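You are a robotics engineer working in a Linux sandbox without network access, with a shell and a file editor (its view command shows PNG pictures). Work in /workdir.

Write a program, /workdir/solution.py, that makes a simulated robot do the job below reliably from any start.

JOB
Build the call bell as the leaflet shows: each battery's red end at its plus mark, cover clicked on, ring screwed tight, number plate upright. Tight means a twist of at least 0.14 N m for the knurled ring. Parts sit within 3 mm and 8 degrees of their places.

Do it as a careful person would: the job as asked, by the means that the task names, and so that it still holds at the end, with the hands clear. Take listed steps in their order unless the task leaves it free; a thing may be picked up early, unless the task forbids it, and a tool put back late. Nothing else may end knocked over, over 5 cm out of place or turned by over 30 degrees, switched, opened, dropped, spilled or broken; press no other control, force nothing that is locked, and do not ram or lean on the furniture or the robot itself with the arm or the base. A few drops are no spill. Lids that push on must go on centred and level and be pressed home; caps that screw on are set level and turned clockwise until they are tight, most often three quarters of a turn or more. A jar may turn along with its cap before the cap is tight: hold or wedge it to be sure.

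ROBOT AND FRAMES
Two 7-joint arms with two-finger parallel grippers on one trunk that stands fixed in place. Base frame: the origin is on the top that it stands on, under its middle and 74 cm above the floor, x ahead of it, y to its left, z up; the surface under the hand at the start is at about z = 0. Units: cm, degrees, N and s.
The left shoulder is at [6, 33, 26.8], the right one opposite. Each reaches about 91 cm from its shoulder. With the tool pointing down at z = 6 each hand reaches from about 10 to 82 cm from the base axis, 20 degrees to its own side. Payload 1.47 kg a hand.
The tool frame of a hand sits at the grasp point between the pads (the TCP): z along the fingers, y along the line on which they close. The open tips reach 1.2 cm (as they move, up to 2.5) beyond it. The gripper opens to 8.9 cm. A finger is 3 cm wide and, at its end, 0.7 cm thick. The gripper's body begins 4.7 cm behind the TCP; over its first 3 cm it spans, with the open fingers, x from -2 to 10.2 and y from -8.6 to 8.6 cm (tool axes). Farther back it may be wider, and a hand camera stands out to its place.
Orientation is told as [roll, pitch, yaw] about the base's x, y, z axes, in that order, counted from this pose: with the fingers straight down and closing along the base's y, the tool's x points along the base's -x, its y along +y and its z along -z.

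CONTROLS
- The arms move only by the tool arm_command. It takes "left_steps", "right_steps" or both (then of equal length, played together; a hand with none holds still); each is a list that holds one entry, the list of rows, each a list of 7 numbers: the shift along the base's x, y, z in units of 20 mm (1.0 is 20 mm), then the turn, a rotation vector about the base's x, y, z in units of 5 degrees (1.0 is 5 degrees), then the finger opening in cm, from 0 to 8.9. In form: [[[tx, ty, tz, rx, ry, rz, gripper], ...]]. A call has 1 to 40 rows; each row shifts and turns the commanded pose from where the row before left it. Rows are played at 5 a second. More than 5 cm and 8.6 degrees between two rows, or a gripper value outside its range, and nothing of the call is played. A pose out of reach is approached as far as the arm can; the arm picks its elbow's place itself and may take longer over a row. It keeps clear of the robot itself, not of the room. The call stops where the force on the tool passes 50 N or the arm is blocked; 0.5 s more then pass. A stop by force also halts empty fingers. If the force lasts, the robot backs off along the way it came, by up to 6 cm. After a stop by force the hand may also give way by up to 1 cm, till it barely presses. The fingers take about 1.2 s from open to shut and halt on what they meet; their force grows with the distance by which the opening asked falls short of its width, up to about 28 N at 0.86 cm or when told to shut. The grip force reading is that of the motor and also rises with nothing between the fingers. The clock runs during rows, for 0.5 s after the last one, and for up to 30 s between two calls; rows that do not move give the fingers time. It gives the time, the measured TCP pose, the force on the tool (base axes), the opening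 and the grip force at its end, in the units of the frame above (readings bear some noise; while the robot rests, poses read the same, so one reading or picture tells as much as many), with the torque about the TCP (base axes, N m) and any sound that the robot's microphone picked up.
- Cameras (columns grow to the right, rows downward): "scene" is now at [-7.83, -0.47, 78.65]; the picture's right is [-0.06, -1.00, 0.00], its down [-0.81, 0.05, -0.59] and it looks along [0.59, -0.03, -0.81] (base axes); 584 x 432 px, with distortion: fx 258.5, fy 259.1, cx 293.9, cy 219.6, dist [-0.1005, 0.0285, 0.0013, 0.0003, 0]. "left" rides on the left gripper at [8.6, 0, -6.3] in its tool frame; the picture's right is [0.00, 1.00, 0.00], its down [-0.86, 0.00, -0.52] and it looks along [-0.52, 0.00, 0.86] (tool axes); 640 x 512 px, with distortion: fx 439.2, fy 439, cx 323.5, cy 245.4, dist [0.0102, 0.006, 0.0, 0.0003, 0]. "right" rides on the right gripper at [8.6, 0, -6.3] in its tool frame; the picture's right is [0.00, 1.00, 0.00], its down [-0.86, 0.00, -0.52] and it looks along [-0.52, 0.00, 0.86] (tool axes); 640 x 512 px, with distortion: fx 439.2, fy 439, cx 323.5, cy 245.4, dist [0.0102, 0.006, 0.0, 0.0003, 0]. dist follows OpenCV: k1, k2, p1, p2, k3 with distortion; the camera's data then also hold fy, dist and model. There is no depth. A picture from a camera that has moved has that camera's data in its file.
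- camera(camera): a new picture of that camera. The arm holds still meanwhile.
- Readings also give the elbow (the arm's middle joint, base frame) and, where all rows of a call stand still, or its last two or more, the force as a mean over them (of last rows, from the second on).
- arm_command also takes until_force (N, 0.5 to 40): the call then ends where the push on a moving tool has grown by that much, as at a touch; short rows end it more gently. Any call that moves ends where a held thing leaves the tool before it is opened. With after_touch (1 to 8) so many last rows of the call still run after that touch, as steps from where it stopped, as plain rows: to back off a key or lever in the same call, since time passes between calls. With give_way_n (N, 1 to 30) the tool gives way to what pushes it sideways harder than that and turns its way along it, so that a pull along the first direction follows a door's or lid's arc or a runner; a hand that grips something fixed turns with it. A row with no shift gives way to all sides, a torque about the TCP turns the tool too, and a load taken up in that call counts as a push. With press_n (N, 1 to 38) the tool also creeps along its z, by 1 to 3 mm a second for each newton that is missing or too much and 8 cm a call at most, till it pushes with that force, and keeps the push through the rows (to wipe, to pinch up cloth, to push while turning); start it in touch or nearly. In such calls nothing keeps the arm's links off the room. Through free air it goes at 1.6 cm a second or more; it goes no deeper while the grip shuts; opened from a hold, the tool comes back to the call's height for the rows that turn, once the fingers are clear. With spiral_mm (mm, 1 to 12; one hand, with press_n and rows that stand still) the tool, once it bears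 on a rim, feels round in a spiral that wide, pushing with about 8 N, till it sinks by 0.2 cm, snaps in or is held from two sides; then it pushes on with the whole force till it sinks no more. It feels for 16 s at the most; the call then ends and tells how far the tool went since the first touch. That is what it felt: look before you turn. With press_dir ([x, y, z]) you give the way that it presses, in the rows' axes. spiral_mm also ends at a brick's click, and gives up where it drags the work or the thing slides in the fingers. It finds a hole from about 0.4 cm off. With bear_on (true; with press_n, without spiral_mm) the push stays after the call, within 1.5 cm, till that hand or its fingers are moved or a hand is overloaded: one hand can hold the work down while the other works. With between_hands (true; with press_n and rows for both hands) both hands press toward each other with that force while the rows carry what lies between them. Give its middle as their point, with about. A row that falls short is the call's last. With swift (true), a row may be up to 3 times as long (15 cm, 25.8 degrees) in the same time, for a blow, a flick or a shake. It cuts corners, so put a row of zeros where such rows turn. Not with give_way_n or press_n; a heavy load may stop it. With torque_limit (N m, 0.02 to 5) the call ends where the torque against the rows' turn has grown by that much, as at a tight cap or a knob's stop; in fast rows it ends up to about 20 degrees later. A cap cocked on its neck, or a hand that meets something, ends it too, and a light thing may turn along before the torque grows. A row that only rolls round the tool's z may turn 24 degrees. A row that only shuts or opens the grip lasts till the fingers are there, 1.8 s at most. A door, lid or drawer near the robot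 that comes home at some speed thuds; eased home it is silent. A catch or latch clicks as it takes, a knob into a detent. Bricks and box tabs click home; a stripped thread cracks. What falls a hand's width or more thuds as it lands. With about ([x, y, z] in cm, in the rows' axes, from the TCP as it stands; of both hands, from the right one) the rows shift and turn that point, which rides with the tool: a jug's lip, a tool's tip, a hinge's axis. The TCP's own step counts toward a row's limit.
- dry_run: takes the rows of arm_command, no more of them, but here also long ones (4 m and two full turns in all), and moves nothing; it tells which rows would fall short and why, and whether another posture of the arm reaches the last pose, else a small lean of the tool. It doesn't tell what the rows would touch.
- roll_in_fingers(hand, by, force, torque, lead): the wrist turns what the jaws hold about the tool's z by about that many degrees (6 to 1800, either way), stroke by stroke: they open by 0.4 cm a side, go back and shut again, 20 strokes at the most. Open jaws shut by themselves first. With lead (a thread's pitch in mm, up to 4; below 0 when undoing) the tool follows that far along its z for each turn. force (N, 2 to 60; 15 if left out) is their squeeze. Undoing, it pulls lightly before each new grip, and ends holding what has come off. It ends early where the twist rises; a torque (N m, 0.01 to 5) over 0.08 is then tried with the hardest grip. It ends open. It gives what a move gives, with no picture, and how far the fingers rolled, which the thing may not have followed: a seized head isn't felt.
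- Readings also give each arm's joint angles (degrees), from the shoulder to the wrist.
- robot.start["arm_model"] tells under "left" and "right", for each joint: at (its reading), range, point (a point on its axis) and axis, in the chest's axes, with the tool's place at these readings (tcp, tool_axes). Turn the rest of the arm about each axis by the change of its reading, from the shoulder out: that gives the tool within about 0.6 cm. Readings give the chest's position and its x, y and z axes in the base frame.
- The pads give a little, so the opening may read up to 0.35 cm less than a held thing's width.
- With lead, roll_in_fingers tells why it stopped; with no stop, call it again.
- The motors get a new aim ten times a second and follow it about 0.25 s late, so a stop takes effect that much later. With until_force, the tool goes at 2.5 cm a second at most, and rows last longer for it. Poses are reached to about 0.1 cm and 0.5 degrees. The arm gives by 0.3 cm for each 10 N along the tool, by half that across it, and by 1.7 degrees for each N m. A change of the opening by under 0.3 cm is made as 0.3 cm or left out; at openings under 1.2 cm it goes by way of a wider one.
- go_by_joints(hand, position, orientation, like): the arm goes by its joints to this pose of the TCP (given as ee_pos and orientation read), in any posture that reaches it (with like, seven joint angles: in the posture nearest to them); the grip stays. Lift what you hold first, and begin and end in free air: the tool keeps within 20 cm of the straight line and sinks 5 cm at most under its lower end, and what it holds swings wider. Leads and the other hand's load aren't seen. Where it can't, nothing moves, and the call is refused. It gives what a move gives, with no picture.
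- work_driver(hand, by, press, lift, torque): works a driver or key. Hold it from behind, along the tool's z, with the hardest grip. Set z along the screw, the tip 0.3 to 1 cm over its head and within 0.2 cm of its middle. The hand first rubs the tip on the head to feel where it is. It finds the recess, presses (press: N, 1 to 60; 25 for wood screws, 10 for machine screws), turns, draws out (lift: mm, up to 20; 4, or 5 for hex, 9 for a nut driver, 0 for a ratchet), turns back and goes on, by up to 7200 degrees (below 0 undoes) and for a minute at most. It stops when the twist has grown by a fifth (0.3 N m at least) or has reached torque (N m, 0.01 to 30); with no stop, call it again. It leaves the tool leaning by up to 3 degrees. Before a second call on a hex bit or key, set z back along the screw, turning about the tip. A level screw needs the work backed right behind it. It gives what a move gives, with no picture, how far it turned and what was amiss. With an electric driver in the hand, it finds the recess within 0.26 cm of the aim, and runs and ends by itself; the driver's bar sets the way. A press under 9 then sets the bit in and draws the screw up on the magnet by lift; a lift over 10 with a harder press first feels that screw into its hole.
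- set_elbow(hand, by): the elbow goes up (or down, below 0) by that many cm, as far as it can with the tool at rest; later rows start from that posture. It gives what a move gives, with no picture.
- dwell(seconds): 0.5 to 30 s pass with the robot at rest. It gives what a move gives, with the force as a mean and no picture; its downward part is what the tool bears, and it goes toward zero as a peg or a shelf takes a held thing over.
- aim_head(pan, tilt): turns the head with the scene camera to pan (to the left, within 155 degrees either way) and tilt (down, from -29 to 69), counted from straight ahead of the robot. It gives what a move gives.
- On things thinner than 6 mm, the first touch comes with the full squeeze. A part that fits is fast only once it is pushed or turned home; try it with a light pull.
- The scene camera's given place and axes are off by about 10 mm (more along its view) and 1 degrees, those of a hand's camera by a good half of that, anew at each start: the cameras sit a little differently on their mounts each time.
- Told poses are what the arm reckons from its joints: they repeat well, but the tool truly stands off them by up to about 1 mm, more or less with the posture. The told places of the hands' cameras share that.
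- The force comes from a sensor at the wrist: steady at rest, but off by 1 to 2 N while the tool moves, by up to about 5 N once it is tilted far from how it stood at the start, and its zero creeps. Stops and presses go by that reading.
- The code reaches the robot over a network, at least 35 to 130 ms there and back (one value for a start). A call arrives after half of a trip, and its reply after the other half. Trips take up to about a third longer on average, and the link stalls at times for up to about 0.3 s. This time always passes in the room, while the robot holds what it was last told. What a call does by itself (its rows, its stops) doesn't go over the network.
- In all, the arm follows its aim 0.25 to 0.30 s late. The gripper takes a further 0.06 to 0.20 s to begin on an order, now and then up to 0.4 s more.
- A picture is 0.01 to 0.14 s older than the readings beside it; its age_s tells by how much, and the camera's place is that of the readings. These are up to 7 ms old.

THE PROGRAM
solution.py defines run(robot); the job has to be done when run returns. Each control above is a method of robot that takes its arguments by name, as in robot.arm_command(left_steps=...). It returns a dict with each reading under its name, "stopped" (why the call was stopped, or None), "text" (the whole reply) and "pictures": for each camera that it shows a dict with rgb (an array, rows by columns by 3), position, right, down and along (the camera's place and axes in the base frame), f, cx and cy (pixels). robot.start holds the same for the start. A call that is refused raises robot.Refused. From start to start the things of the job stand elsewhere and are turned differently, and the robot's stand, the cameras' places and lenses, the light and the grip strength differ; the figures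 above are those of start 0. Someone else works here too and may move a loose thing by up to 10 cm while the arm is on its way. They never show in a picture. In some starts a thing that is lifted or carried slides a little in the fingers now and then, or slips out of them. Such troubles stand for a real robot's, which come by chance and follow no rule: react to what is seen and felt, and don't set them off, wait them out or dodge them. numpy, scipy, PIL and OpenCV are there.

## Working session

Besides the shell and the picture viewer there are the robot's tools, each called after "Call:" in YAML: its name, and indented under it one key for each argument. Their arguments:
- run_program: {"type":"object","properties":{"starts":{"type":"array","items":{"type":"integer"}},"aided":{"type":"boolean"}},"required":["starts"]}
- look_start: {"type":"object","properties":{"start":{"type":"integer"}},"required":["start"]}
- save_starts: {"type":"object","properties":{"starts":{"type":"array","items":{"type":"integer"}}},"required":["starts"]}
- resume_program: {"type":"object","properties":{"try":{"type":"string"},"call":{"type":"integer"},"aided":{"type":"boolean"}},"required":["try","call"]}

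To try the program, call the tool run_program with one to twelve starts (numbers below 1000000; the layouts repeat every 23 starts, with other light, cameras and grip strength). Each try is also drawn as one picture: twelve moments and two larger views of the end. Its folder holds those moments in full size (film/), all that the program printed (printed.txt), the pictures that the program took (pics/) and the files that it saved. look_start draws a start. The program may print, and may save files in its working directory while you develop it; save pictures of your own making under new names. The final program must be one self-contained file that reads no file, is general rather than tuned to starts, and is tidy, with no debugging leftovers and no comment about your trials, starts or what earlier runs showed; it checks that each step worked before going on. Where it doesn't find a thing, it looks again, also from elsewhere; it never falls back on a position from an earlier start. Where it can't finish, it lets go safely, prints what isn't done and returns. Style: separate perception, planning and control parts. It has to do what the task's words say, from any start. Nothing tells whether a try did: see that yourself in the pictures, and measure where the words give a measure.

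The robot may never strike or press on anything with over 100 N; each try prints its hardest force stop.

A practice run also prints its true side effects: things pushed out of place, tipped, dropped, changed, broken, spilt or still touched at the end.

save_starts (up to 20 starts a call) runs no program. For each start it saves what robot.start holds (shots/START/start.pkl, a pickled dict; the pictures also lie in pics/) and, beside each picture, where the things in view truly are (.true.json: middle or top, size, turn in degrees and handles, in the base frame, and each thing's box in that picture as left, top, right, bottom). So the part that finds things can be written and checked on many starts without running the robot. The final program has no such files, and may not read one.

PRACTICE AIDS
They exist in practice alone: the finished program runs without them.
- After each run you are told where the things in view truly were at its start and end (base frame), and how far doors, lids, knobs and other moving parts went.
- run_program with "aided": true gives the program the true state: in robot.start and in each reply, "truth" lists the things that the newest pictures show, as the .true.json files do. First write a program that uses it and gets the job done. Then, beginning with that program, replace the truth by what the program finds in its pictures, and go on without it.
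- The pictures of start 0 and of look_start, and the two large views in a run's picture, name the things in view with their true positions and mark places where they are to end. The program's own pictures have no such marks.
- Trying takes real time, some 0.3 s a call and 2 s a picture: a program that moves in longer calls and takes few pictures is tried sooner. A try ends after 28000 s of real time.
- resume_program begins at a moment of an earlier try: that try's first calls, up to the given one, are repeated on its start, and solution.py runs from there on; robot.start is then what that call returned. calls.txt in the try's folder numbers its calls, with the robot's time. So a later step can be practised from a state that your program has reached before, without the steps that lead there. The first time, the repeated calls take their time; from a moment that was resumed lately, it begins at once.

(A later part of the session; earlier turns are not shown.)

```bash
cd /workdir && wc -l src/*.py && cat build.sh && ls && cat src/d_planning.py
```

```text
   243 src/a_geometry.py
   350 src/b_models.py
   157 src/c1_views.py
   191 src/c2_search.py
   274 src/c3_scene.py
   376 src/d_planning.py
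   195 src/e_control.py
   231 src/f_scout.py
   254 src/g_job.py
  2271 total
#!/bin/sh
cat src/*.py dev.py > solution.py && python -m py_compile solution.py && python -m pyflakes solution.py 2>/dev/null | head
ALL
__pycache__
an1.py
an2.py
an3.py
build.sh
bundle.py
cal.pkl
collect.py
colours.pkl
data.py
dev.py
dev_drop.py
e1.py
e10.py
e11.py
e12.py
e13.py
e14.py
e15.py
e16.py
e17.py
e18.py
e19.py
e2.py
e20.py
e21.py
e22.py
e23.py
e3.py
e30.py
e31.py
e32.py
e33.py
e34.py
e35.py
e4.py
e5.py
e6.py
e7.py
e8.py
e9.py
ed.py
kin0.py
lab.py
lg.py
mont.py
p1.py
pics
runs
sc.py
shots
show.py
sim.py
solution.py
src
src_v1
src_v2
src_v3
src_v4
st.py
start0
t.py
t2.py
t3.py
t4.py
t5.py
t6.py
t7.py
t8.py
t9.py
tab.py
tb.py
tp.py
tr.py
v
x1.py
xlib.py
# ======================================================================================
# Planning: grips and seats
# ======================================================================================

DOWN = turn(x=180)
PICK_LIFT, PICK_BACK = 2.8, 3.2
LEANS = {0: 0, 12: 0.7, -12: 1.2, 24: 1.6, -24: 2.6, 35: 2.8, 46: 4.0, 55: 5.5}
CORNER_LEANS = {25: 0, 34: 0.8, 17: 1, 44: 2, -25: 1.5, -17: 2, 0: 4}
STEEP_LEANS = {-34: 4, 55: 5.5, 64: 7}
TIPPING_LEANS = {46: 0, 55: 0, 59: 0, 64: 0.5, -27: 1, -34: 1}
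LOW_TIPS = 0.1


def holds(headings, leans, slides=(0.0,), skews=(0,), rises=(0.0,), extra=0.0):
    """Ways to take hold: the hand's heading, lean, slide along the part, skew and rise, and how awkward that is."""
    return [(heading, lean, slide, skew, rise, leans[lean] + 2 * abs(slide) + abs(skew) / 5 + 2 * rise + extra)
            for heading, lean, slide, skew, rise in product(headings, leans, slides, skews, rises)]


class Handling:
    """How a kind of part is held and put in.

    tips is the height of the fingertips above its bottom, entry the height above its seat at which it may
    first touch, enough the one at which it may be let go, push the most force with which the fingers put it in.
    The odd ways to take hold are for when none of the others will do. A fallen part is righted by tipping degrees at a time.
    """

    def __init__(self, tips, entry, enough, push, ways, odd_ways=(), tipping=90):
        self.tips, self.entry, self.enough, self.push = tips, entry, enough, push
        self.ways, self.odd_ways, self.tipping = ways, odd_ways, tipping


ALL_ROUND = range(0, 360, 15)
ROUND_WAYS = holds(ALL_ROUND, LEANS), holds(ALL_ROUND, LEANS | STEEP_LEANS, (-0.7,))
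HANDLING = {
    "battery": Handling(0.14, 1.0, 0.75, 18, holds((0, 180), CORNER_LEANS, (0, -0.5, 0.5, -1.1, 1.1, -1.7, 1.7))
                        + holds((90, 270), LEANS, extra=2.0) + holds((90, 270), {0: 0}, (-1, 1), extra=2.0)
                        + holds((0, 180), {34: 1, 44: 2, -25: 2}, (0, -1.1, 1.1), (-22, 22)),
                        holds((0, 180), CORNER_LEANS | STEEP_LEANS, (0, -1.1, 1.1, -1.7, 1.7), (0, -12, 12, -24, 24))
                        + holds((90, 270), LEANS | STEEP_LEANS, (0, -0.4, 0.4), extra=2.0) + holds((90, 270), {0: 0}, (-1.3, 1.3), extra=2.0)),
    "cover": Handling(0.6, 1.7, 0.9, 18, holds((0, 90, 180, 270), LEANS, (0, -1, 1)),
                      holds((0, 90, 180, 270), LEANS | STEEP_LEANS, (0, -1.8, 1.8), (0, -12, 12))),
    "module": Handling(0.8, 0.6, 0.35, 12, *ROUND_WAYS),
    "button": Handling(0.45, 0.4, 0.3, 6, *ROUND_WAYS, tipping=72),
    "ring": Handling(0.75, 2.6, 0.35, 9, *ROUND_WAYS),
    "plate": Handling(2.2, 1.0, 0.35, 16, holds((0, 180), LEANS), tipping=0),
}


def ways_to_hold(part):
    """The usual and the odd ways to take hold of a part; the usual ones for a fallen part leave room to tip it."""
    if part.upright:
        return HANDLING[part.kind].ways, HANDLING[part.kind].odd_ways
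    headings = range(0, 360, 90) if part.shape.axis is None else ALL_ROUND if part.lie[2, 2] < -0.9 else (0, 180)
    rises = (0, 0.6) if np.ptp(part.heights) > 1.2 else (0,)
    return holds(headings, TIPPING_LEANS, (0, -0.45, -0.8, -1.4), rises=rises), holds(headings, LEANS, rises=rises)


def hand_pose(position, heading, pitch=0.0):
    """Fingers down with the camera towards heading; pitch leans the fingers to the camera's side."""
    return standing(*position, heading) @ turn(y=-pitch) @ DOWN


def fingertip_pose(pitch, opening, past):
    """The tool pose whose lowest fingertip corners are at height zero, so far past the z axis."""
    side = 1 if pitch >= 0 else -1
    return hand_pose((-side * past, 0, 0), 0, pitch) @ shift(side * PAD_HALF, 0, -tip_depth(opening))


class Grip:
    """A way to hold a part: grasp is the tool's pose in the part's frame, hold the part's in the tool's afterwards.

    They differ by the skew, which the fingers take out as they close. The fingers come down wide and let go loose.
    A battery that is held by its ends does not go into its bay. The lies are those in which the part can be
    put aside, the more upright one first.
    """

    def __init__(self, part, heading=0, pitch=0, slide=0.0, skew=0, rise=0.0, cost=0.0):
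        handling, lie = HANDLING[part.kind], turn(z=-heading) @ part.lie
        tips = rise + (handling.tips if part.upright else LOW_TIPS)
        solids = [apply(lie, solid.corners()) for solid in part.shape.solids]
        self.width = round(max(np.ptp(corners[:, 1]) for corners in solids if corners[:, 2].max() > tips) + 0.06, 1)
        tipped = [turn(y=way * handling.tipping) @ lie for way in (-1, 1)]
        self.lies = [part.shape.resting(frame) for frame in tipped if frame[2, 2] > lie[2, 2] + 0.5] + [part.lie]
        self.wide = self.width + (0.9 if part.kind == "battery" else 1.4) + abs(skew) / 20
        self.loose = max(round(np.ptp(solids[0][:, 1]) + 0.6, 2), 1.9)
        self.by_ends = part.kind == "battery" and heading % 180 == 90
        past = min(PAD_HALF * np.cos(np.radians(pitch)), 0.22 / np.tan(np.radians(max(abs(pitch), 1))))
        spot, hand = inverse(lie) @ shift(slide, 0, tips), fingertip_pose(pitch, self.width, past)
        self.grasp, self.hold, self.cost = spot @ turn(z=skew) @ hand, inverse(spot @ hand), cost


def alike(part, frame):
    """All the poses in which a part looks as it does in the given one."""
    yaws = range(0, 360, 15) if part.shape.axis == 2 else (0, 180) if part.kind == "cover" else (0,)
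    return [frame @ turn(z=yaw) for yaw in yaws]


def seats(plus_ways):
    """Where the parts belong on the foot; the ring's seat is the start of its thread."""
    return {"battery": [standing(bay, HOLDER[1], 1.7, 90 * way) for bay, way in zip(BAYS, plus_ways)],
            "cover": [shift(*HOLDER, FLOOR)], "module": [shift(*COLLAR, FLOOR)], "button": [shift(*COLLAR, 3.0)],
            "ring": [shift(*COLLAR, 1.9)], "plate": [shift(*SLOT, FLOOR)]}


def misfit(part, frame):
    """How far a part is from a pose: sideways, in height, and in degrees."""
    offset = part.middle - part.at(frame).middle
    axis = part.shape.axis
    if axis is not None:
        angle = angle_between(part.frame[:3, axis], frame[:3, axis])
    else:
        angle = min(np.linalg.norm(difference(part.frame, each)[1]) for each in alike(part, frame))
    return np.linalg.norm(offset[:2]), offset[2], angle


# ======================================================================================
# Planning: postures and ways
# ======================================================================================

Pick = namedtuple("Pick", "cost arm grip joints")
REST = np.array([-60.0, -8, 0, 97, 0, 90, 0])
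SWAY = np.array([1, 1, 1, 1, 0.6, 0.6, 0.3])
BERTH = 6.5


def by_cost(picks):
    return sorted((pick for pick in picks if pick.cost < np.inf), key=lambda pick: pick.cost)


def effort(joints, start):
    """About how many seconds the way from start to each posture takes, with a charge on odd postures."""
    return np.abs(joints - start).max(-1) / 55 + np.abs(joints[..., 2]) / 40 + np.abs(joints[..., 4]) / 70


class Planner:
    """Finds postures and ways that keep clear of all that is known."""

    def __init__(self, world, arms):
        self.world, self.arms = world, arms

    def gaps(self, points, skip=()):
        """The distance from each point to the table or the nearest thing on it; the leaflet gets a margin higher up."""
        gaps = points[..., 2].copy()
        for thing in self.world.besides(*skip):
            near = np.linalg.norm(points - thing.middle, axis=-1) - thing.shape.reach - 1 < np.minimum(gaps, 12)
            margin = ramp(points[near][:, 2], 3, 6) if thing.kind == "leaflet" else 0.0
            gaps[near] = np.minimum(gaps[near], thing.distance(points[near]) - margin)
        if self.world.cloth is not None:
            low = gaps > points[..., 2] - 20
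            gaps[low] = np.minimum(gaps[low], self.world.cloth.query(points[low], distance_upper_bound=12)[0])
        return gaps

    def robot_gaps(self, arm, points):
        """The distance from each point to the mast or the arm's own column."""
        return np.min([solid.distance(points) for solid in MAST + arm.chain.column], axis=0)

    def berth_gaps(self, arm, points):
        """How far each point lies outside the wide berth that the robot keeps around the other arm at its rest."""
        other = next(each for each in self.arms if each is not arm)
        centres, radii = other.chain.all_spheres(tuple(other.rest))
        return (cdist(points.reshape(-1, 3), centres) - radii - BERTH).min(1).reshape(points.shape[:-1])

    def room(self, arm, joints, points, skip):
        """The room left in each posture around the arm and these points, which ride with its tool."""
        hand = apply(arm.chain.forward(joints)[0], points)
        centres, radii = arm.chain.spheres(joints)
        upper_arm = np.linalg.norm(hand[:, ::4, None] - centres[:, None, :2], axis=-1) - radii[:2]
        own = np.min([self.robot_gaps(arm, hand).min(1) - 1.0, upper_arm.min((1, 2)),
                      (self.robot_gaps(arm, centres[:, 3:]) - radii[3:]).min(1) + 1.0,
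                      self.berth_gaps(arm, hand[:, ::4]).min(1), (self.berth_gaps(arm, centres) - radii).min(1)], axis=0)
        if arm.refused:
            own = np.minimum(own, 0.1 * (cdist(joints * SWAY, np.array(arm.refused) * SWAY).min(1) - 8))
        around_hand = np.minimum(self.gaps(hand, skip), hand[..., 2] - self.world.unseen).min(1)
        return np.min([around_hand, (self.gaps(centres, skip) - radii).min(1), 6 * own], axis=0)

    def travel_room(self, arm, joints):
        """The room left in each posture around the arm as it is, with its load."""
        points = list(gripper_points(round(arm.opening, 1)))
        if arm.load is not None:
            points.append(apply(arm.hold, arm.load.shape.skin[::2]))
        return self.room(arm, joints, np.concatenate(points), [arm.load])

    def detours(self, arm, ends):
        """Postures by which a way may lead: drawn back from either end, and high ones with either end's wrist."""
        postures = []
        for joints in ends:
            tool = arm.chain.forward(joints)[0][0]
            ways = (UP, -tool[:3, 2], unit(UP + unit((45, 0, 0) - tool[:3, 3] * (1, 1, 0))))
            tools = [pose(length * way) @ tool for way in ways for length in (3, 6, 10, 17, 27)]
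            found, reached = arm.chain.solve(np.array(tools), joints)
            postures += list(found[reached & (np.abs(found[:, 6] - joints[6]) < 90)])
            for first, second, fourth in grid((ends[0][0], ends[1][0], 0), (-25, 5), (85, 120)):
                postures.append([first, second, joints[2] / 2, fourth, *joints[4:]])
        return postures

    def route(self, arm, goal):
        """Postures that lead to the goal, by a roomy way if there is one; else by a narrow one, or None."""
        if any(np.linalg.norm((goal - joints) * SWAY) < 8 for joints in arm.refused):
            return None
        return self.shortest_way(arm, goal, 3.5 if arm.load is None else 2.5, 0.2) or self.shortest_way(arm, goal, 1.0, 0.05)

    def shortest_way(self, arm, goal, margin, widening):
        """The stops of the shortest way, a low one for a load, that keeps the margin but for its ends; or None."""
        ends = np.array([arm.joints, goal])
        end_places, end_rooms = arm.chain.forward(ends)[0][:, :3, 3], self.travel_room(arm, ends)

        def clear(postures):
            away = np.linalg.norm(arm.chain.forward(postures)[0][:, None, :3, 3] - end_places, axis=2)
            return self.travel_room(arm, postures) >= np.minimum(margin, (end_rooms - 0.3 + widening * away).min(1))

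        @lru_cache(None)
        def open_leg(a, b):
            path = np.linspace(stops[a], stops[b], int(np.abs(stops[b] - stops[a]).max() / 3) + 3)
            return clear(path[::4]).all() and clear(path).all()

        stops = ends
        if open_leg(0, 1):
            return self.in_short_legs(arm, ends)
        detours = np.array(self.detours(arm, ends) + arm.trail[-12:])
        stops = np.r_[ends, detours[clear(detours)]]
        lengths = cdist(stops * SWAY, stops * SWAY) + 20
        if arm.load is not None:
            lengths += 0.5 * np.maximum(0, arm.chain.forward(stops)[0][:, 2, 3] - end_places[:, 2].min()) ** 2
        for _ in range(150):
            before, path = dijkstra(lengths, indices=0, return_predecessors=True)[1], [1]
            if before[1] < 0:
                break
            while path[0]:
                path.insert(0, int(before[path[0]]))
            blocked = next((leg for leg in zip(path, path[1:]) if not open_leg(*leg)), None)
            if blocked is None:
                return self.in_short_legs(arm, stops[path])
            lengths[blocked] = lengths[blocked[::-1]] = np.inf
        return None

    def in_short_legs(self, arm, stops):
        """The stops after the first, with more between them wherever the tool would swing wide or carry a load fast."""
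        result = []
        for a, b in zip(stops, stops[1:]):
            places = arm.chain.forward(np.linspace(a, b, 9))[0][:, :3, 3]
            swing = np.linalg.norm(places - np.linspace(places[0], places[-1], 9), axis=1).max()
            sink = places[[0, -1], 2].min() - places[:, 2].min()
            fast = arm.load is not None and np.linalg.norm(places[-1] - places[0]) > 9
            result += self.in_short_legs(arm, [a, (a + b) / 2, b]) if swing > 15 or sink > 3.5 or fast else [b]
        return result

    def viewpoints(self, arm, target, distances, earlier=(), tilts=(0, 16, 31, 44)):
        """Postures from which the hand camera sees the target, best first; near ones and new sights are preferred."""
        aim = unit(np.array([0, -0.08 if arm.load is None else -0.3, 1.0]))
        tools = []
        for heading, tilt, distance in grid(np.arange(0, 360, 15), tilts, distances):
            tool = hand_pose((0, 0, 0), heading, 31 - tilt)
            camera = tool @ CAMERA_MOUNT
            tools.append(pose(target - distance * camera[:3, :3] @ aim - camera[:3, 3]) @ tool)
        joints, reached = arm.chain.postures(np.array(tools))
        joints, cameras = joints[reached], np.array(tools)[reached] @ CAMERA_MOUNT
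        if not len(joints):
            return []
        sights = target - cameras[:, :3, 3]
        lengths = np.linalg.norm(sights, axis=1)
        cost = effort(joints, arm.joints) + 0.4 * lengths
        for eye in earlier:
            cost += 0.2 * np.maximum(0, 42 - angle_between(sights, target - eye))
        rays = cameras[:, None, :3, 3] + np.linspace(0, 1 - 5 / lengths, 14).T[..., None] * sights[:, None]
        cost += 20 * (self.gaps(rays, [arm.load]).min(1) < 1.0)
        clear = self.travel_room(arm, joints) > 2.5
        return list(joints[clear][np.argsort(cost[clear])])

    def approaches(self, arm, tools, lift, openings, skip, back=0.0, slack=0.0):
        """For each tool pose, the posture that stands off it by lift and back, and its cost.

        The cost is infinite where there is no room, though the fingers may lack as much as slack.
        """
        tools = np.array(tools)
        low, reached = arm.chain.postures(tools)
        high, also = arm.chain.solve(pose(lift) @ tools @ shift(z=-back), low)
        usable = reached & also & (np.abs(high - low).max(1) < 60)
        costs = np.full(len(tools), np.inf)
        if usable.any():
            tools, low = tools[usable], low[usable]
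            fingers, body = gripper_points(max(openings))
            fingers = np.concatenate([fingers] + [fingertip_points(opening) for opening in openings])
            fingers = apply(tools, fingers)
            near = np.minimum(self.gaps(fingers, skip).min(1), self.robot_gaps(arm, fingers[:, ::7]).min(1) - 0.6)
            far = np.minimum(self.room(arm, low, body, skip), self.room(arm, high[usable], body, skip))
            cost = 0.25 * effort(high[usable], arm.joints) + 4 * np.abs(tools[:, 2, 1]) + 1.5 * (np.abs(low[:, 4]) > 90)
            cost += np.maximum(0, 65 - low[:, 3]) / 15 + np.maximum(0, np.abs(low[:, 6]) - 150) / 15
            cost += 5 * np.maximum(0, 0.4 - near) + 0.6 * np.maximum(0, 3 - far)
            cost += sum(3.0 * (np.linalg.norm((high[usable] - joints) * SWAY, axis=1) < 6) for joints in arm.shunned)
            costs[usable] = np.where((near > 0.03 - slack) & (far > 0.5 - slack), cost, np.inf)
        return high, costs

    def placing(self, arm, part, grip, goals, hold=None):
        """The cheapest of the goals for a part in that grip: its cost, the goal and the posture above it.

        A part that is already in the hand, sitting as hold tells, may be let go a little above the goal.
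        """
        hold, slack = (grip.hold, 0.0) if hold is None else (hold, 0.2)
        tools, lift = shift(z=slack) @ np.array(goals) @ inverse(hold), (HANDLING[part.kind].entry + 2.5) * UP
        postures, costs = self.approaches(arm, tools, lift, (grip.width, grip.loose), [part], slack=slack)
        best = int(np.argmin(costs))
        return costs[best], goals[best], postures[best]

    def shelving(self, arm, part, grip, places, hold=None):
        """Like placing, for putting a part aside on one of the places; a fallen part that cannot be tipped is turned."""
        for lie in grip.lies if places else ():
            untipped = lie is grip.lies[-1] and lie[2, 2] < 1
            goals = [place @ lie for place in places if not untipped or np.linalg.norm(difference(place @ lie, part.frame)[1]) > 60]
            cost, goal, joints = self.placing(arm, part, grip, goals, hold)
            if cost < np.inf:
                return cost + 8 * untipped, goal, joints
        return np.inf, None, None

    def pickings(self, arm, part, ways):
        """Those of the ways in which the arm can take a part, best first."""
        grips, picks = [Grip(part, *way) for way in ways], []
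        for openings in {(grip.width, grip.wide) for grip in grips}:
            group = [grip for grip in grips if (grip.width, grip.wide) == openings]
            tools = [part.frame @ grip.grasp for grip in group]
            postures, costs = self.approaches(arm, tools, PICK_LIFT * part.up, openings, [part], PICK_BACK)
            picks += [Pick(cost + grip.cost, arm, grip, joints) for cost, grip, joints in zip(costs, group, postures)]
        return by_cost(picks)

    def transfers(self, arms, part, goals, places):
        """The picks after which a part can go to one of the goals, or at least aside to one of the places, best first.

        The first of the arms is preferred.
        """
        plans = []
        for ways in ways_to_hold(part):
            for pick in by_cost(pick._replace(cost=pick.cost + 2.0 * (arm is not arms[0]))
                                for arm in arms for pick in self.pickings(arm, part, ways))[:60]:
                if len(plans) > 3 and pick.cost + 0.5 > plans[3].cost:
                    break
                cost = np.inf if pick.grip.by_ends else self.placing(pick.arm, part, pick.grip, goals)[0]
                if cost > 6:
                    cost = min(cost, 6 + self.shelving(pick.arm, part, pick.grip, places)[0])
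                plans = by_cost(plans + [pick._replace(cost=pick.cost + cost)])
            if plans and plans[0].cost < 12:
                break
        return plans

    def free_places(self, part, foot):
        """Poses in which a part can lie on the bare table with room around it, at some places that lie well apart."""
        spots = grid(np.arange(14, 76, 2), np.arange(-30, 31, 2), [0])
        gaps = np.min([thing.distance(spots + height * UP) - height / 5
                       for thing in self.world.besides(part) for height in (1, 8, 16, 24)], axis=0)
        if self.world.cloth is not None:
            gaps = np.minimum(gaps, self.world.cloth.query(spots)[0])
        gaps = np.min([gaps] + [self.robot_gaps(arm, spots + 10 * UP) - 8 for arm in self.arms], axis=0)
        ranks = np.linalg.norm(spots - foot.middle, axis=1) + 4 * np.maximum(0, 8 - gaps)
        chosen = []
        for k in np.argsort(ranks):
            if gaps[k] > part.shape.reach + 1 and all(np.linalg.norm(spots[k] - spot) > 6.5 for spot in chosen):
                chosen.append(spots[k])
        return [standing(*spot, yaw_of(foot.frame) + yaw) for spot in chosen[:7] for yaw in range(0, 360, 45)]

    def presses(self, arm, point, skip):
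        """Tool poses that put the shut fingertips on a point, each with the posture above it, best first."""
        options = [(heading, pitch) for heading in range(0, 360, 15) for pitch in (0, 15, 30)]
        tools = [standing(*point, heading) @ fingertip_pose(pitch, 0.0, 0.0 if pitch else PAD_HALF) for heading, pitch in options]
        postures, costs = self.approaches(arm, shift(z=0.3) @ np.array(tools), 3 * UP, (0.0,), skip)
        costs += np.array(options)[:, 1] / 5
        return [(tools[k], postures[k]) for k in np.argsort(costs) if costs[k] < np.inf]

    def stroke(self, arm, ring, grip, opening):
        """The longest clockwise turn that the arm can give the ring: its angle, first tool pose and the posture above."""
        tools = [ring.frame @ turn(z=-heading) @ inverse(grip.hold) for heading in range(0, 360, 15)]
        postures, costs = self.approaches(arm, tools, 4 * UP, (grip.width, opening), [ring])
        smooth = (np.abs(np.roll(postures, -1, 0) - postures).max(1) < 40) & (costs < np.inf) & (np.roll(costs, -1) < np.inf)
        lengths = [int(np.argmin(np.r_[np.roll(smooth, -k)[:14], False])) for k in range(24)]
        first = max(range(24), key=lambda k: lengths[k] - 0.1 * min(np.roll(costs, -k)[:lengths[k] + 1].max(), 9))
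        return 15 * lengths[first], tools[first], postures[first]
```

```bash
cd /workdir && cat src/g_job.py src/e_control.py
```

```text
# ======================================================================================
# The job: building the bell
# ======================================================================================

STEPS = ("battery", "battery", "cover", "module", "button", "ring", "plate")
ON_SEAT = {"battery": (0.4, 1.1, 16), "cover": (0.3, 1.0, 8), "module": (0.22, 0.2, 6), "button": (0.27, 0.2, 15),
           "ring": (0.25, 0.3, 5), "plate": (0.3, 0.4, 5)}
TIGHT_RING = shift(*COLLAR, 1.5)
TWIST = 0.24


class Builder:
    """Fits the parts one after the other, and checks each."""

    def __init__(self, robot):
        self.link, self.world = Link(robot), World()
        self.planner = Planner(self.world, [Arm(self.link, "left"), Arm(self.link, "right")])
        self.mover = Mover(self.planner)
        self.scout = Scout(self.link, self.mover)
        self.foot = self.scout.foot
        self.seats, self.todo, self.restaged = {}, list(STEPS), set()

    def build(self):
        self.seats = seats(self.scout.survey())
        while self.todo:
            part = self.world.first(self.todo[0])
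            if part is None:
                raise Trouble(f"no {self.todo[0]} was found")
            self.scout.mount(part, self.fit(part))
            self.todo.pop(0)

    def fit(self, part):
        """Brings a part to its seat and makes it fast there, over again where that fails; returns the seat."""
        failures = 0
        for _ in range(16):
            arm = self.mover.active
            try:
                if arm.load is None:
                    self.scout.locate(part, self.seats[part.kind])
                    seat = self.seat_under(part)
                    if seat is not None and not self.jammed(part, failures):
                        return self.fasten(part, seat)
                    arm, failures, self.link.heard = self.pick(part), 0, ""
                if failures >= (1 if arm.slid else 2) or not self.put(arm):
                    self.set_aside(arm)
                failures = 0
            except Lost:
                raise
            except Trouble as trouble:
                print(f"{part.kind}: {trouble}")
                failures += 1
        raise Trouble(f"the {part.kind} could not be fitted")

    def goals(self, part):
        return [goal for seat in self.seats[part.kind] for goal in alike(part, self.foot.frame @ seat)]

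    def seat_under(self, part):
        """The seat in which the part sits, or on which it only needs to be pressed home; else None."""
        for seat in self.seats[part.kind]:
            side, height, angle = misfit(part, self.foot.frame @ seat)
            print("   misfit %.2f %.2f %.1f" % (side, height, angle))  # DEV
            if all(np.array([side, height, angle]) < ON_SEAT[part.kind]) and height > -0.6:
                return seat
        return None

    @staticmethod
    def jammed(part, failures):
        """Whether to take a battery out of its bay again: if it is cocked, or if pressing has failed; then both by turns."""
        return part.kind == "battery" and (failures + (angle_between(part.up, UP) > 10)) % 2 == 1

    def pick(self, part):
        """Takes a part with the arm and the grip that suit it best; returns the arm."""
        plans = self.planner.transfers(self.mover.by_turns(), part, self.goals(part), self.planner.free_places(part, self.foot))
        print("plans", [(p.arm.hand, round(p.cost, 1), p.grip.cost) for p in plans[:4]])  # DEV
        for _, arm, grip, joints in plans[:6]:
            try:
                self.scout.prepare(arm)
                arm.open(grip.wide)
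                self.mover.travel(arm, [joints])
                break
            except NoWay:
                continue
        else:
            raise Trouble("there is no way to get hold of it")
        self.scout.check_part(arm, part)
        grasp = part.frame @ grip.grasp
        above = pose(PICK_LIFT * part.up) @ grasp
        try:
            arm.settle(above)
            if arm.feel(grasp, 1.5, 5) > 0.25:
                raise Trouble("the fingers met something on the way down")
            arm.open(0.0)
            if not arm.holds(grip.width):
                raise Trouble("the fingers did not close on it")
        except Trouble:
            arm.shunned.append(joints)
            arm.open(grip.wide)
            arm.line(above, 6)
            raise
        offset = apply(inverse(arm.tool), grasp[:3, 3]) * (1, 0, 1)
        arm.load, arm.grip, arm.hold = part, grip, pose(offset) @ grip.hold
        self.scout.note_load(arm)
        arm.line(above, 5)
        return arm

    def put(self, arm):
        """Brings the load to its seat; tells whether its grip would do for that."""
        part = arm.load
        cost, goal, joints = self.planner.placing(arm, part, arm.grip, self.goals(part), arm.hold)
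        print("   placing %.1f" % cost)  # DEV
        if arm.grip.by_ends or cost > (7 if part.kind != "plate" and part not in self.restaged else 99):
            return False
        seat, entry = inverse(self.foot.frame) @ goal, HANDLING[part.kind].entry
        self.mover.travel(arm, [joints])
        for height in (entry + 0.5, entry + 0.3):
            self.scout.check_foot(arm, self.scout.check_load(arm))
            goal = self.foot.frame @ seat @ inverse(arm.hold)
            arm.settle(pose(goal[:3, 3] * (1, 1, 0) + UP * max(arm.tool[2, 3], goal[2, 3] + height), goal[:3, :3]))
            arm.settle(shift(z=height) @ goal)
        self.insert(arm, goal)
        self.let_go(arm)
        return True

    def insert(self, arm, goal):
        """Lowers the load into its seat, feeling for the way in where it catches."""
        handling = HANDLING[arm.load.kind]
        height = arm.feel(shift(z=-1.0) @ goal) - 1.0
        print("   first touch %.2f" % height)  # DEV
        if height > 0.2:
            height = arm.wiggle_in(handling.push) - goal[2, 3]
            print("   after spiral %.2f" % height)  # DEV
        if not -0.45 < height < handling.enough:
            arm.line(shift(z=handling.entry + 2.5) @ goal, 5)
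            raise Trouble("it did not go into its seat")

    def let_go(self, arm):
        part = arm.unload()
        arm.open(arm.grip.loose)
        arm.rise(part.heights.max() - apply(arm.tool, fingertip_points(arm.grip.loose))[:, 2].min() + 2.0)

    def set_aside(self, arm):
        """Puts the load down on a free place; an upright plate, which would fall over, only settles between the fingers."""
        part, places = arm.load, self.planner.free_places(arm.load, self.foot)
        for hold in (arm.hold, arm.grip.hold):
            cost, goal, joints = self.planner.shelving(arm, part, arm.grip, places, hold)
            if cost < np.inf:
                break
        else:
            raise Trouble("there is no free place for it")
        self.mover.travel(arm, [joints])
        self.restaged.add(part)
        goal = goal @ inverse(hold)
        if arm.feel(shift(z=1.5) @ goal, 2.5) < 0.2:
            arm.feel(shift(z=-1.5) @ goal, 0.8)
        if part.kind != "plate" or not part.upright:
            return self.let_go(arm)
        arm.unload()
        arm.open(1.25)
        arm.feel(goal, 2.5)
        arm.open(0.0)
        arm.load, arm.hold = part, inverse(arm.tool) @ standing(*part.frame[:2, 3], 0, yaw_of(part.frame))
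        self.scout.note_load(arm, 0.8)
        arm.rise(3.0)

    def set_down(self, arm):
        """Puts the load down on whatever is right below it."""
        arm.feel(shift(z=-arm.load.heights.min() - 0.6) @ arm.tool, 2.0)
        self.let_go(arm)

    def fasten(self, part, seat):
        """Does what a part needs once it is on its seat; returns the seat in which it ends."""
        if part.kind == "ring":
            self.tighten(part)
            return TIGHT_RING
        if part.kind in ("battery", "cover"):
            self.press_home(part, seat)
        self.seats[part.kind] = [other for other in self.seats[part.kind] if other is not seat]
        return seat

    def press_home(self, part, seat):
        """Presses on the middle of a part with the shut fingertips, and checks that it is down."""
        arm = self.mover.active
        top = apply(self.foot.frame @ seat, part.shape.top * UP)
        presses = self.planner.presses(arm, top, [part])
        arm.open(0.0)
        tool = presses[self.mover.travel(arm, [joints for _, joints in presses])][0]
        arm.settle(shift(z=1.5) @ tool)
        print("   touch %.2f" % (arm.feel(shift(z=-0.3) @ tool) - 0.3))  # DEV
        arm.press(30)
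        if part.kind == "cover" and "snap" not in self.link.heard:
            arm.press(40)
        print("   pressed %.2f" % (arm.tool[2, 3] - tool[2, 3]), self.link.heard)  # DEV
        arm.line(shift(z=3) @ tool, 4)
        arm.open(5.0)
        self.scout.locate(part, [])
        side, height, angle = misfit(part, self.foot.frame @ seat)
        print("   misfit %.2f %.2f %.1f" % (side, height, angle))  # DEV
        if side > 0.25 or height > 0.2 or angle > 6:
            raise Trouble("it is not home yet")

    def tighten(self, ring):
        """Screws the ring down, stroke by stroke, till the twist shows that it is tight."""
        grip = Grip(ring)
        opening, turned = grip.width + 0.75, 0
        for _ in range(14):
            ring.frame = self.foot.frame @ shift(*COLLAR, max(1.9 - 0.4 * turned / 800, 1.7))
            plans = [(*self.planner.stroke(arm, ring, grip, opening), arm) for arm in self.mover.by_turns()]
            angle, tool, joints, arm = max(plans, key=lambda plan: plan[0] + 120 * (plan[3] is self.mover.active))
            if angle < 45:
                raise Trouble("no hand has room to turn it")
            self.scout.prepare(arm)
            arm.open(opening)
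            grasp = inverse(self.foot.frame) @ tool
            self.mover.travel(arm, [joints])
            self.scout.check_foot(arm, self.scout.snap(arm))
            tool = self.foot.frame @ grasp
            arm.settle(shift(z=2.0) @ tool)
            try:
                if arm.feel(tool, 1.5, 5) > 0.3:
                    raise Trouble("the fingers met something on the way down")
                arm.open(0.0)
                if not arm.holds(grip.width):
                    raise Trouble("the fingers did not close on it")
                idle = arm.read("moment")[2]
                stopped = arm.play([(0, 0, 0, 0, 0, -6)] * (angle // 6), press_n=9, torque_limit=TWIST)
                twist = arm.read("moment")[2] - idle
            finally:
                arm.open(opening)
                arm.rise(4.0)
            turned += angle
            print("   stroke", angle, turned, "twist %.2f" % twist, stopped)  # DEV
            if stopped:
                return
        raise Trouble("it does not get tight")

    def finish(self):
        """Lets go of what is still held and takes the hands clear."""
        arm = self.mover.active
        for step in (self.set_aside, self.set_down):
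            with suppress(Trouble):
                if arm.load is not None:
                    step(arm)
        with suppress(Trouble):
            self.mover.park()


def run(robot):
    builder = Builder(robot)
    try:
        builder.build()
        print("The call bell is built.")
    except Trouble as trouble:
        print(f"Not done: {', '.join(builder.todo)} ({trouble})")
    builder.finish()
# ======================================================================================
# Control
# ======================================================================================

STILL = np.zeros(6)
GIVE = 0.05  # cm by which the arm yields to each newton
DOWNWARD = [0.0, 0.0, -1.0]


class Link:
    """The line to the robot; it keeps the newest readings and what the microphone has picked up."""

    def __init__(self, robot):
        self.robot, self.readings = robot, robot.start
        self.heard = ""

    def call(self, name, **arguments):
        try:
            reply = getattr(self.robot, name)(**arguments)
        except self.robot.Refused as refusal:
            raise NoWay(f"{name} was refused: {refusal}") from None
        if "left_ee_pos" in reply:
            self.readings = reply
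        self.heard += " ".join(line for line in reply["text"].splitlines() if line.startswith("heard"))
        return reply


class Arm:
    """One arm with its gripper, and what that holds.

    It remembers postures: those it has passed, those it was refused and those from which a pick has failed.
    """

    FLIP = turn(y=180)

    def __init__(self, link, hand):
        self.link, self.hand = link, hand
        self.chain = Chain(link.robot.start, hand)
        self.rest, self.trail, self.refused, self.shunned = self.joints, [], [], []
        self.order = WIDE_OPEN
        self.load = self.grip = self.hold = None
        self.slid = False

    def read(self, name):
        return np.array(self.link.readings[f"{self.hand}_{name}"], float)

    @property
    def tool(self):
        axes = Rotation.from_euler("xyz", self.read("orientation"), degrees=True).as_matrix()
        return pose(self.read("ee_pos"), axes) @ self.FLIP

    @property
    def joints(self):
        return self.read("joint angles")

    @property
    def opening(self):
        return float(self.read("grip_width"))

    def holds(self, width):
        """Whether the fingers have halted on something of that width."""
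        return max(width - 0.65, 0.12) < self.opening < width + 0.35

    def unload(self):
        """Gives up the load, and returns it."""
        part, self.load = self.load, None
        part.imprint = None
        return part

    def track_load(self):
        """Keeps the load's pose with the tool's, and notices when it has gone."""
        if self.load is not None:
            self.load.frame = self.tool @ self.hold
            if not self.holds(self.grip.width):
                part = self.unload()
                part.frame, part.astray = standing(*part.middle[:2], 0, yaw_of(part.frame)), True
                raise Trouble(f"the {part.kind} slipped out of the fingers")

    def play(self, steps, **options):
        """Plays rows of shifts and turns; tells why they were stopped, or None."""
        rows = [[*(step[:3] / 2).tolist(), *(step[3:] / 5).tolist(), float(self.order)] for step in np.array(steps, float)]
        for first in range(0, len(rows), 40):
            stopped = self.link.call("arm_command", **{f"{self.hand}_steps": [rows[first:first + 40]]}, **options)["stopped"]
            self.track_load()
            if stopped:
                return stopped
        return None

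    def line(self, goal, speed=10.0, **options):
        """Moves the tool straight to the goal at about speed cm a second."""
        offset, spin = difference(goal, self.tool)
        count = int(np.ceil(max(np.linalg.norm(offset) * 5 / speed, np.linalg.norm(spin) / 5, 1)))
        return self.play([np.r_[offset, spin] / count] * count + [STILL], **options)

    def rise(self, height, speed=6.0):
        return self.line(shift(z=height) @ self.tool, speed)

    def settle(self, goal):
        """Moves to the goal in free air and corrects what is left."""
        for _ in range(3):
            offset, spin = difference(goal, self.tool)
            if np.linalg.norm(offset * (1, 1, 0.4)) < 0.06 and np.linalg.norm(spin) < 0.6:
                break
            if self.line(goal, 3.0, until_force=12):
                raise Trouble(f"the {self.hand} hand met something on its way")
        offset, spin = difference(goal, self.tool)
        if np.linalg.norm(offset) > 0.3 or np.linalg.norm(spin) > 3:
            raise NoWay(f"the {self.hand} arm fell short")

    def feel(self, goal, speed=0.6, force=4.5):
        """Moves slowly towards the goal till something is touched; tells how far above the goal the tool ends."""
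        self.line(goal, speed, until_force=force)
        return self.tool[2, 3] - goal[2, 3]

    def press(self, force):
        """Pushes down ever harder, up to that force."""
        self.line(shift(z=-1.5 * GIVE * force - 1.0) @ self.tool, 0.8, until_force=force)

    def wiggle_in(self, force):
        """Feels round for the way in, pushes down with that force and eases off; tells how low the tool came."""
        idle = self.read("ft_force")[2]
        self.play([STILL] * 10, press_n=force, press_dir=DOWNWARD, spiral_mm=2.5)
        height = self.tool[2, 3]
        self.play([np.r_[GIVE * np.clip(self.read("ft_force")[2] - idle - 2, 0, 50) * UP, 0, 0, 0] / 2] * 2)
        return height

    def open(self, opening):
        self.order = min(opening, WIDE_OPEN)
        if abs(self.opening - self.order) > 0.1:
            self.play([STILL] * 2)

    def go(self, joints):
        """Goes to a posture by the joints, in ever shorter legs where that is refused; notes where it cannot go."""
        tool = self.chain.forward(joints)[0][0]
        angles = Rotation.from_matrix((tool @ self.FLIP)[:3, :3]).as_euler("xyz", degrees=True)
        try:
            stopped = self.link.call("go_by_joints", hand=self.hand, position=tool[:3, 3].tolist(),
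                                     orientation=angles.tolist(), like=joints.tolist())["stopped"]
        except NoWay:
            if np.linalg.norm((joints - self.joints) * SWAY) < 36:
                self.refused.append(joints)
                raise
            self.go((self.joints + joints) / 2)
            return self.go(joints)
        self.trail.append(self.joints)
        self.track_load()
        if stopped or np.linalg.norm(self.tool[:3, 3] - tool[:3, 3]) > 1.5:
            self.refused.append(joints)
            raise NoWay(f"the {self.hand} arm did not get there")


class Mover:
    """Takes one arm at a time through free air; the other one waits at its rest."""

    def __init__(self, planner):
        self.planner, self.arms = planner, planner.arms
        self.active = self.arms[0]

    def clear_view(self):
        """Lifts both hands and takes them to rests at the sides."""
        for arm in self.arms:
            arm.rise(max(0.0, 38 - arm.tool[2, 3]), 12)
            arm.rest = arm.joints
        for arm in reversed(self.arms):
            self.follow(arm, [REST])
            arm.rest, arm.refused = arm.joints, []

    def follow(self, arm, postures):
        """Goes to the first of the postures to which there is a clear way; tells which one that was."""
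        for index, joints in enumerate(postures[:6]):
            for _ in range(4):
                stops = self.planner.route(arm, joints)
                if stops is None:
                    break
                with suppress(NoWay):
                    for stop in stops:
                        arm.go(stop)
                    return index
        raise NoWay(f"there is no clear way for the {arm.hand} arm")

    def park(self):
        if np.abs(self.active.joints - self.active.rest).max() > 10:
            self.follow(self.active, [self.active.rest])

    def travel(self, arm, postures):
        if arm is not self.active and len(postures):
            self.park()
            self.active = arm
        return self.follow(arm, postures)

    def by_turns(self):
        """The arms, the working one first."""
        return sorted(self.arms, key=lambda arm: arm is not self.active)
```

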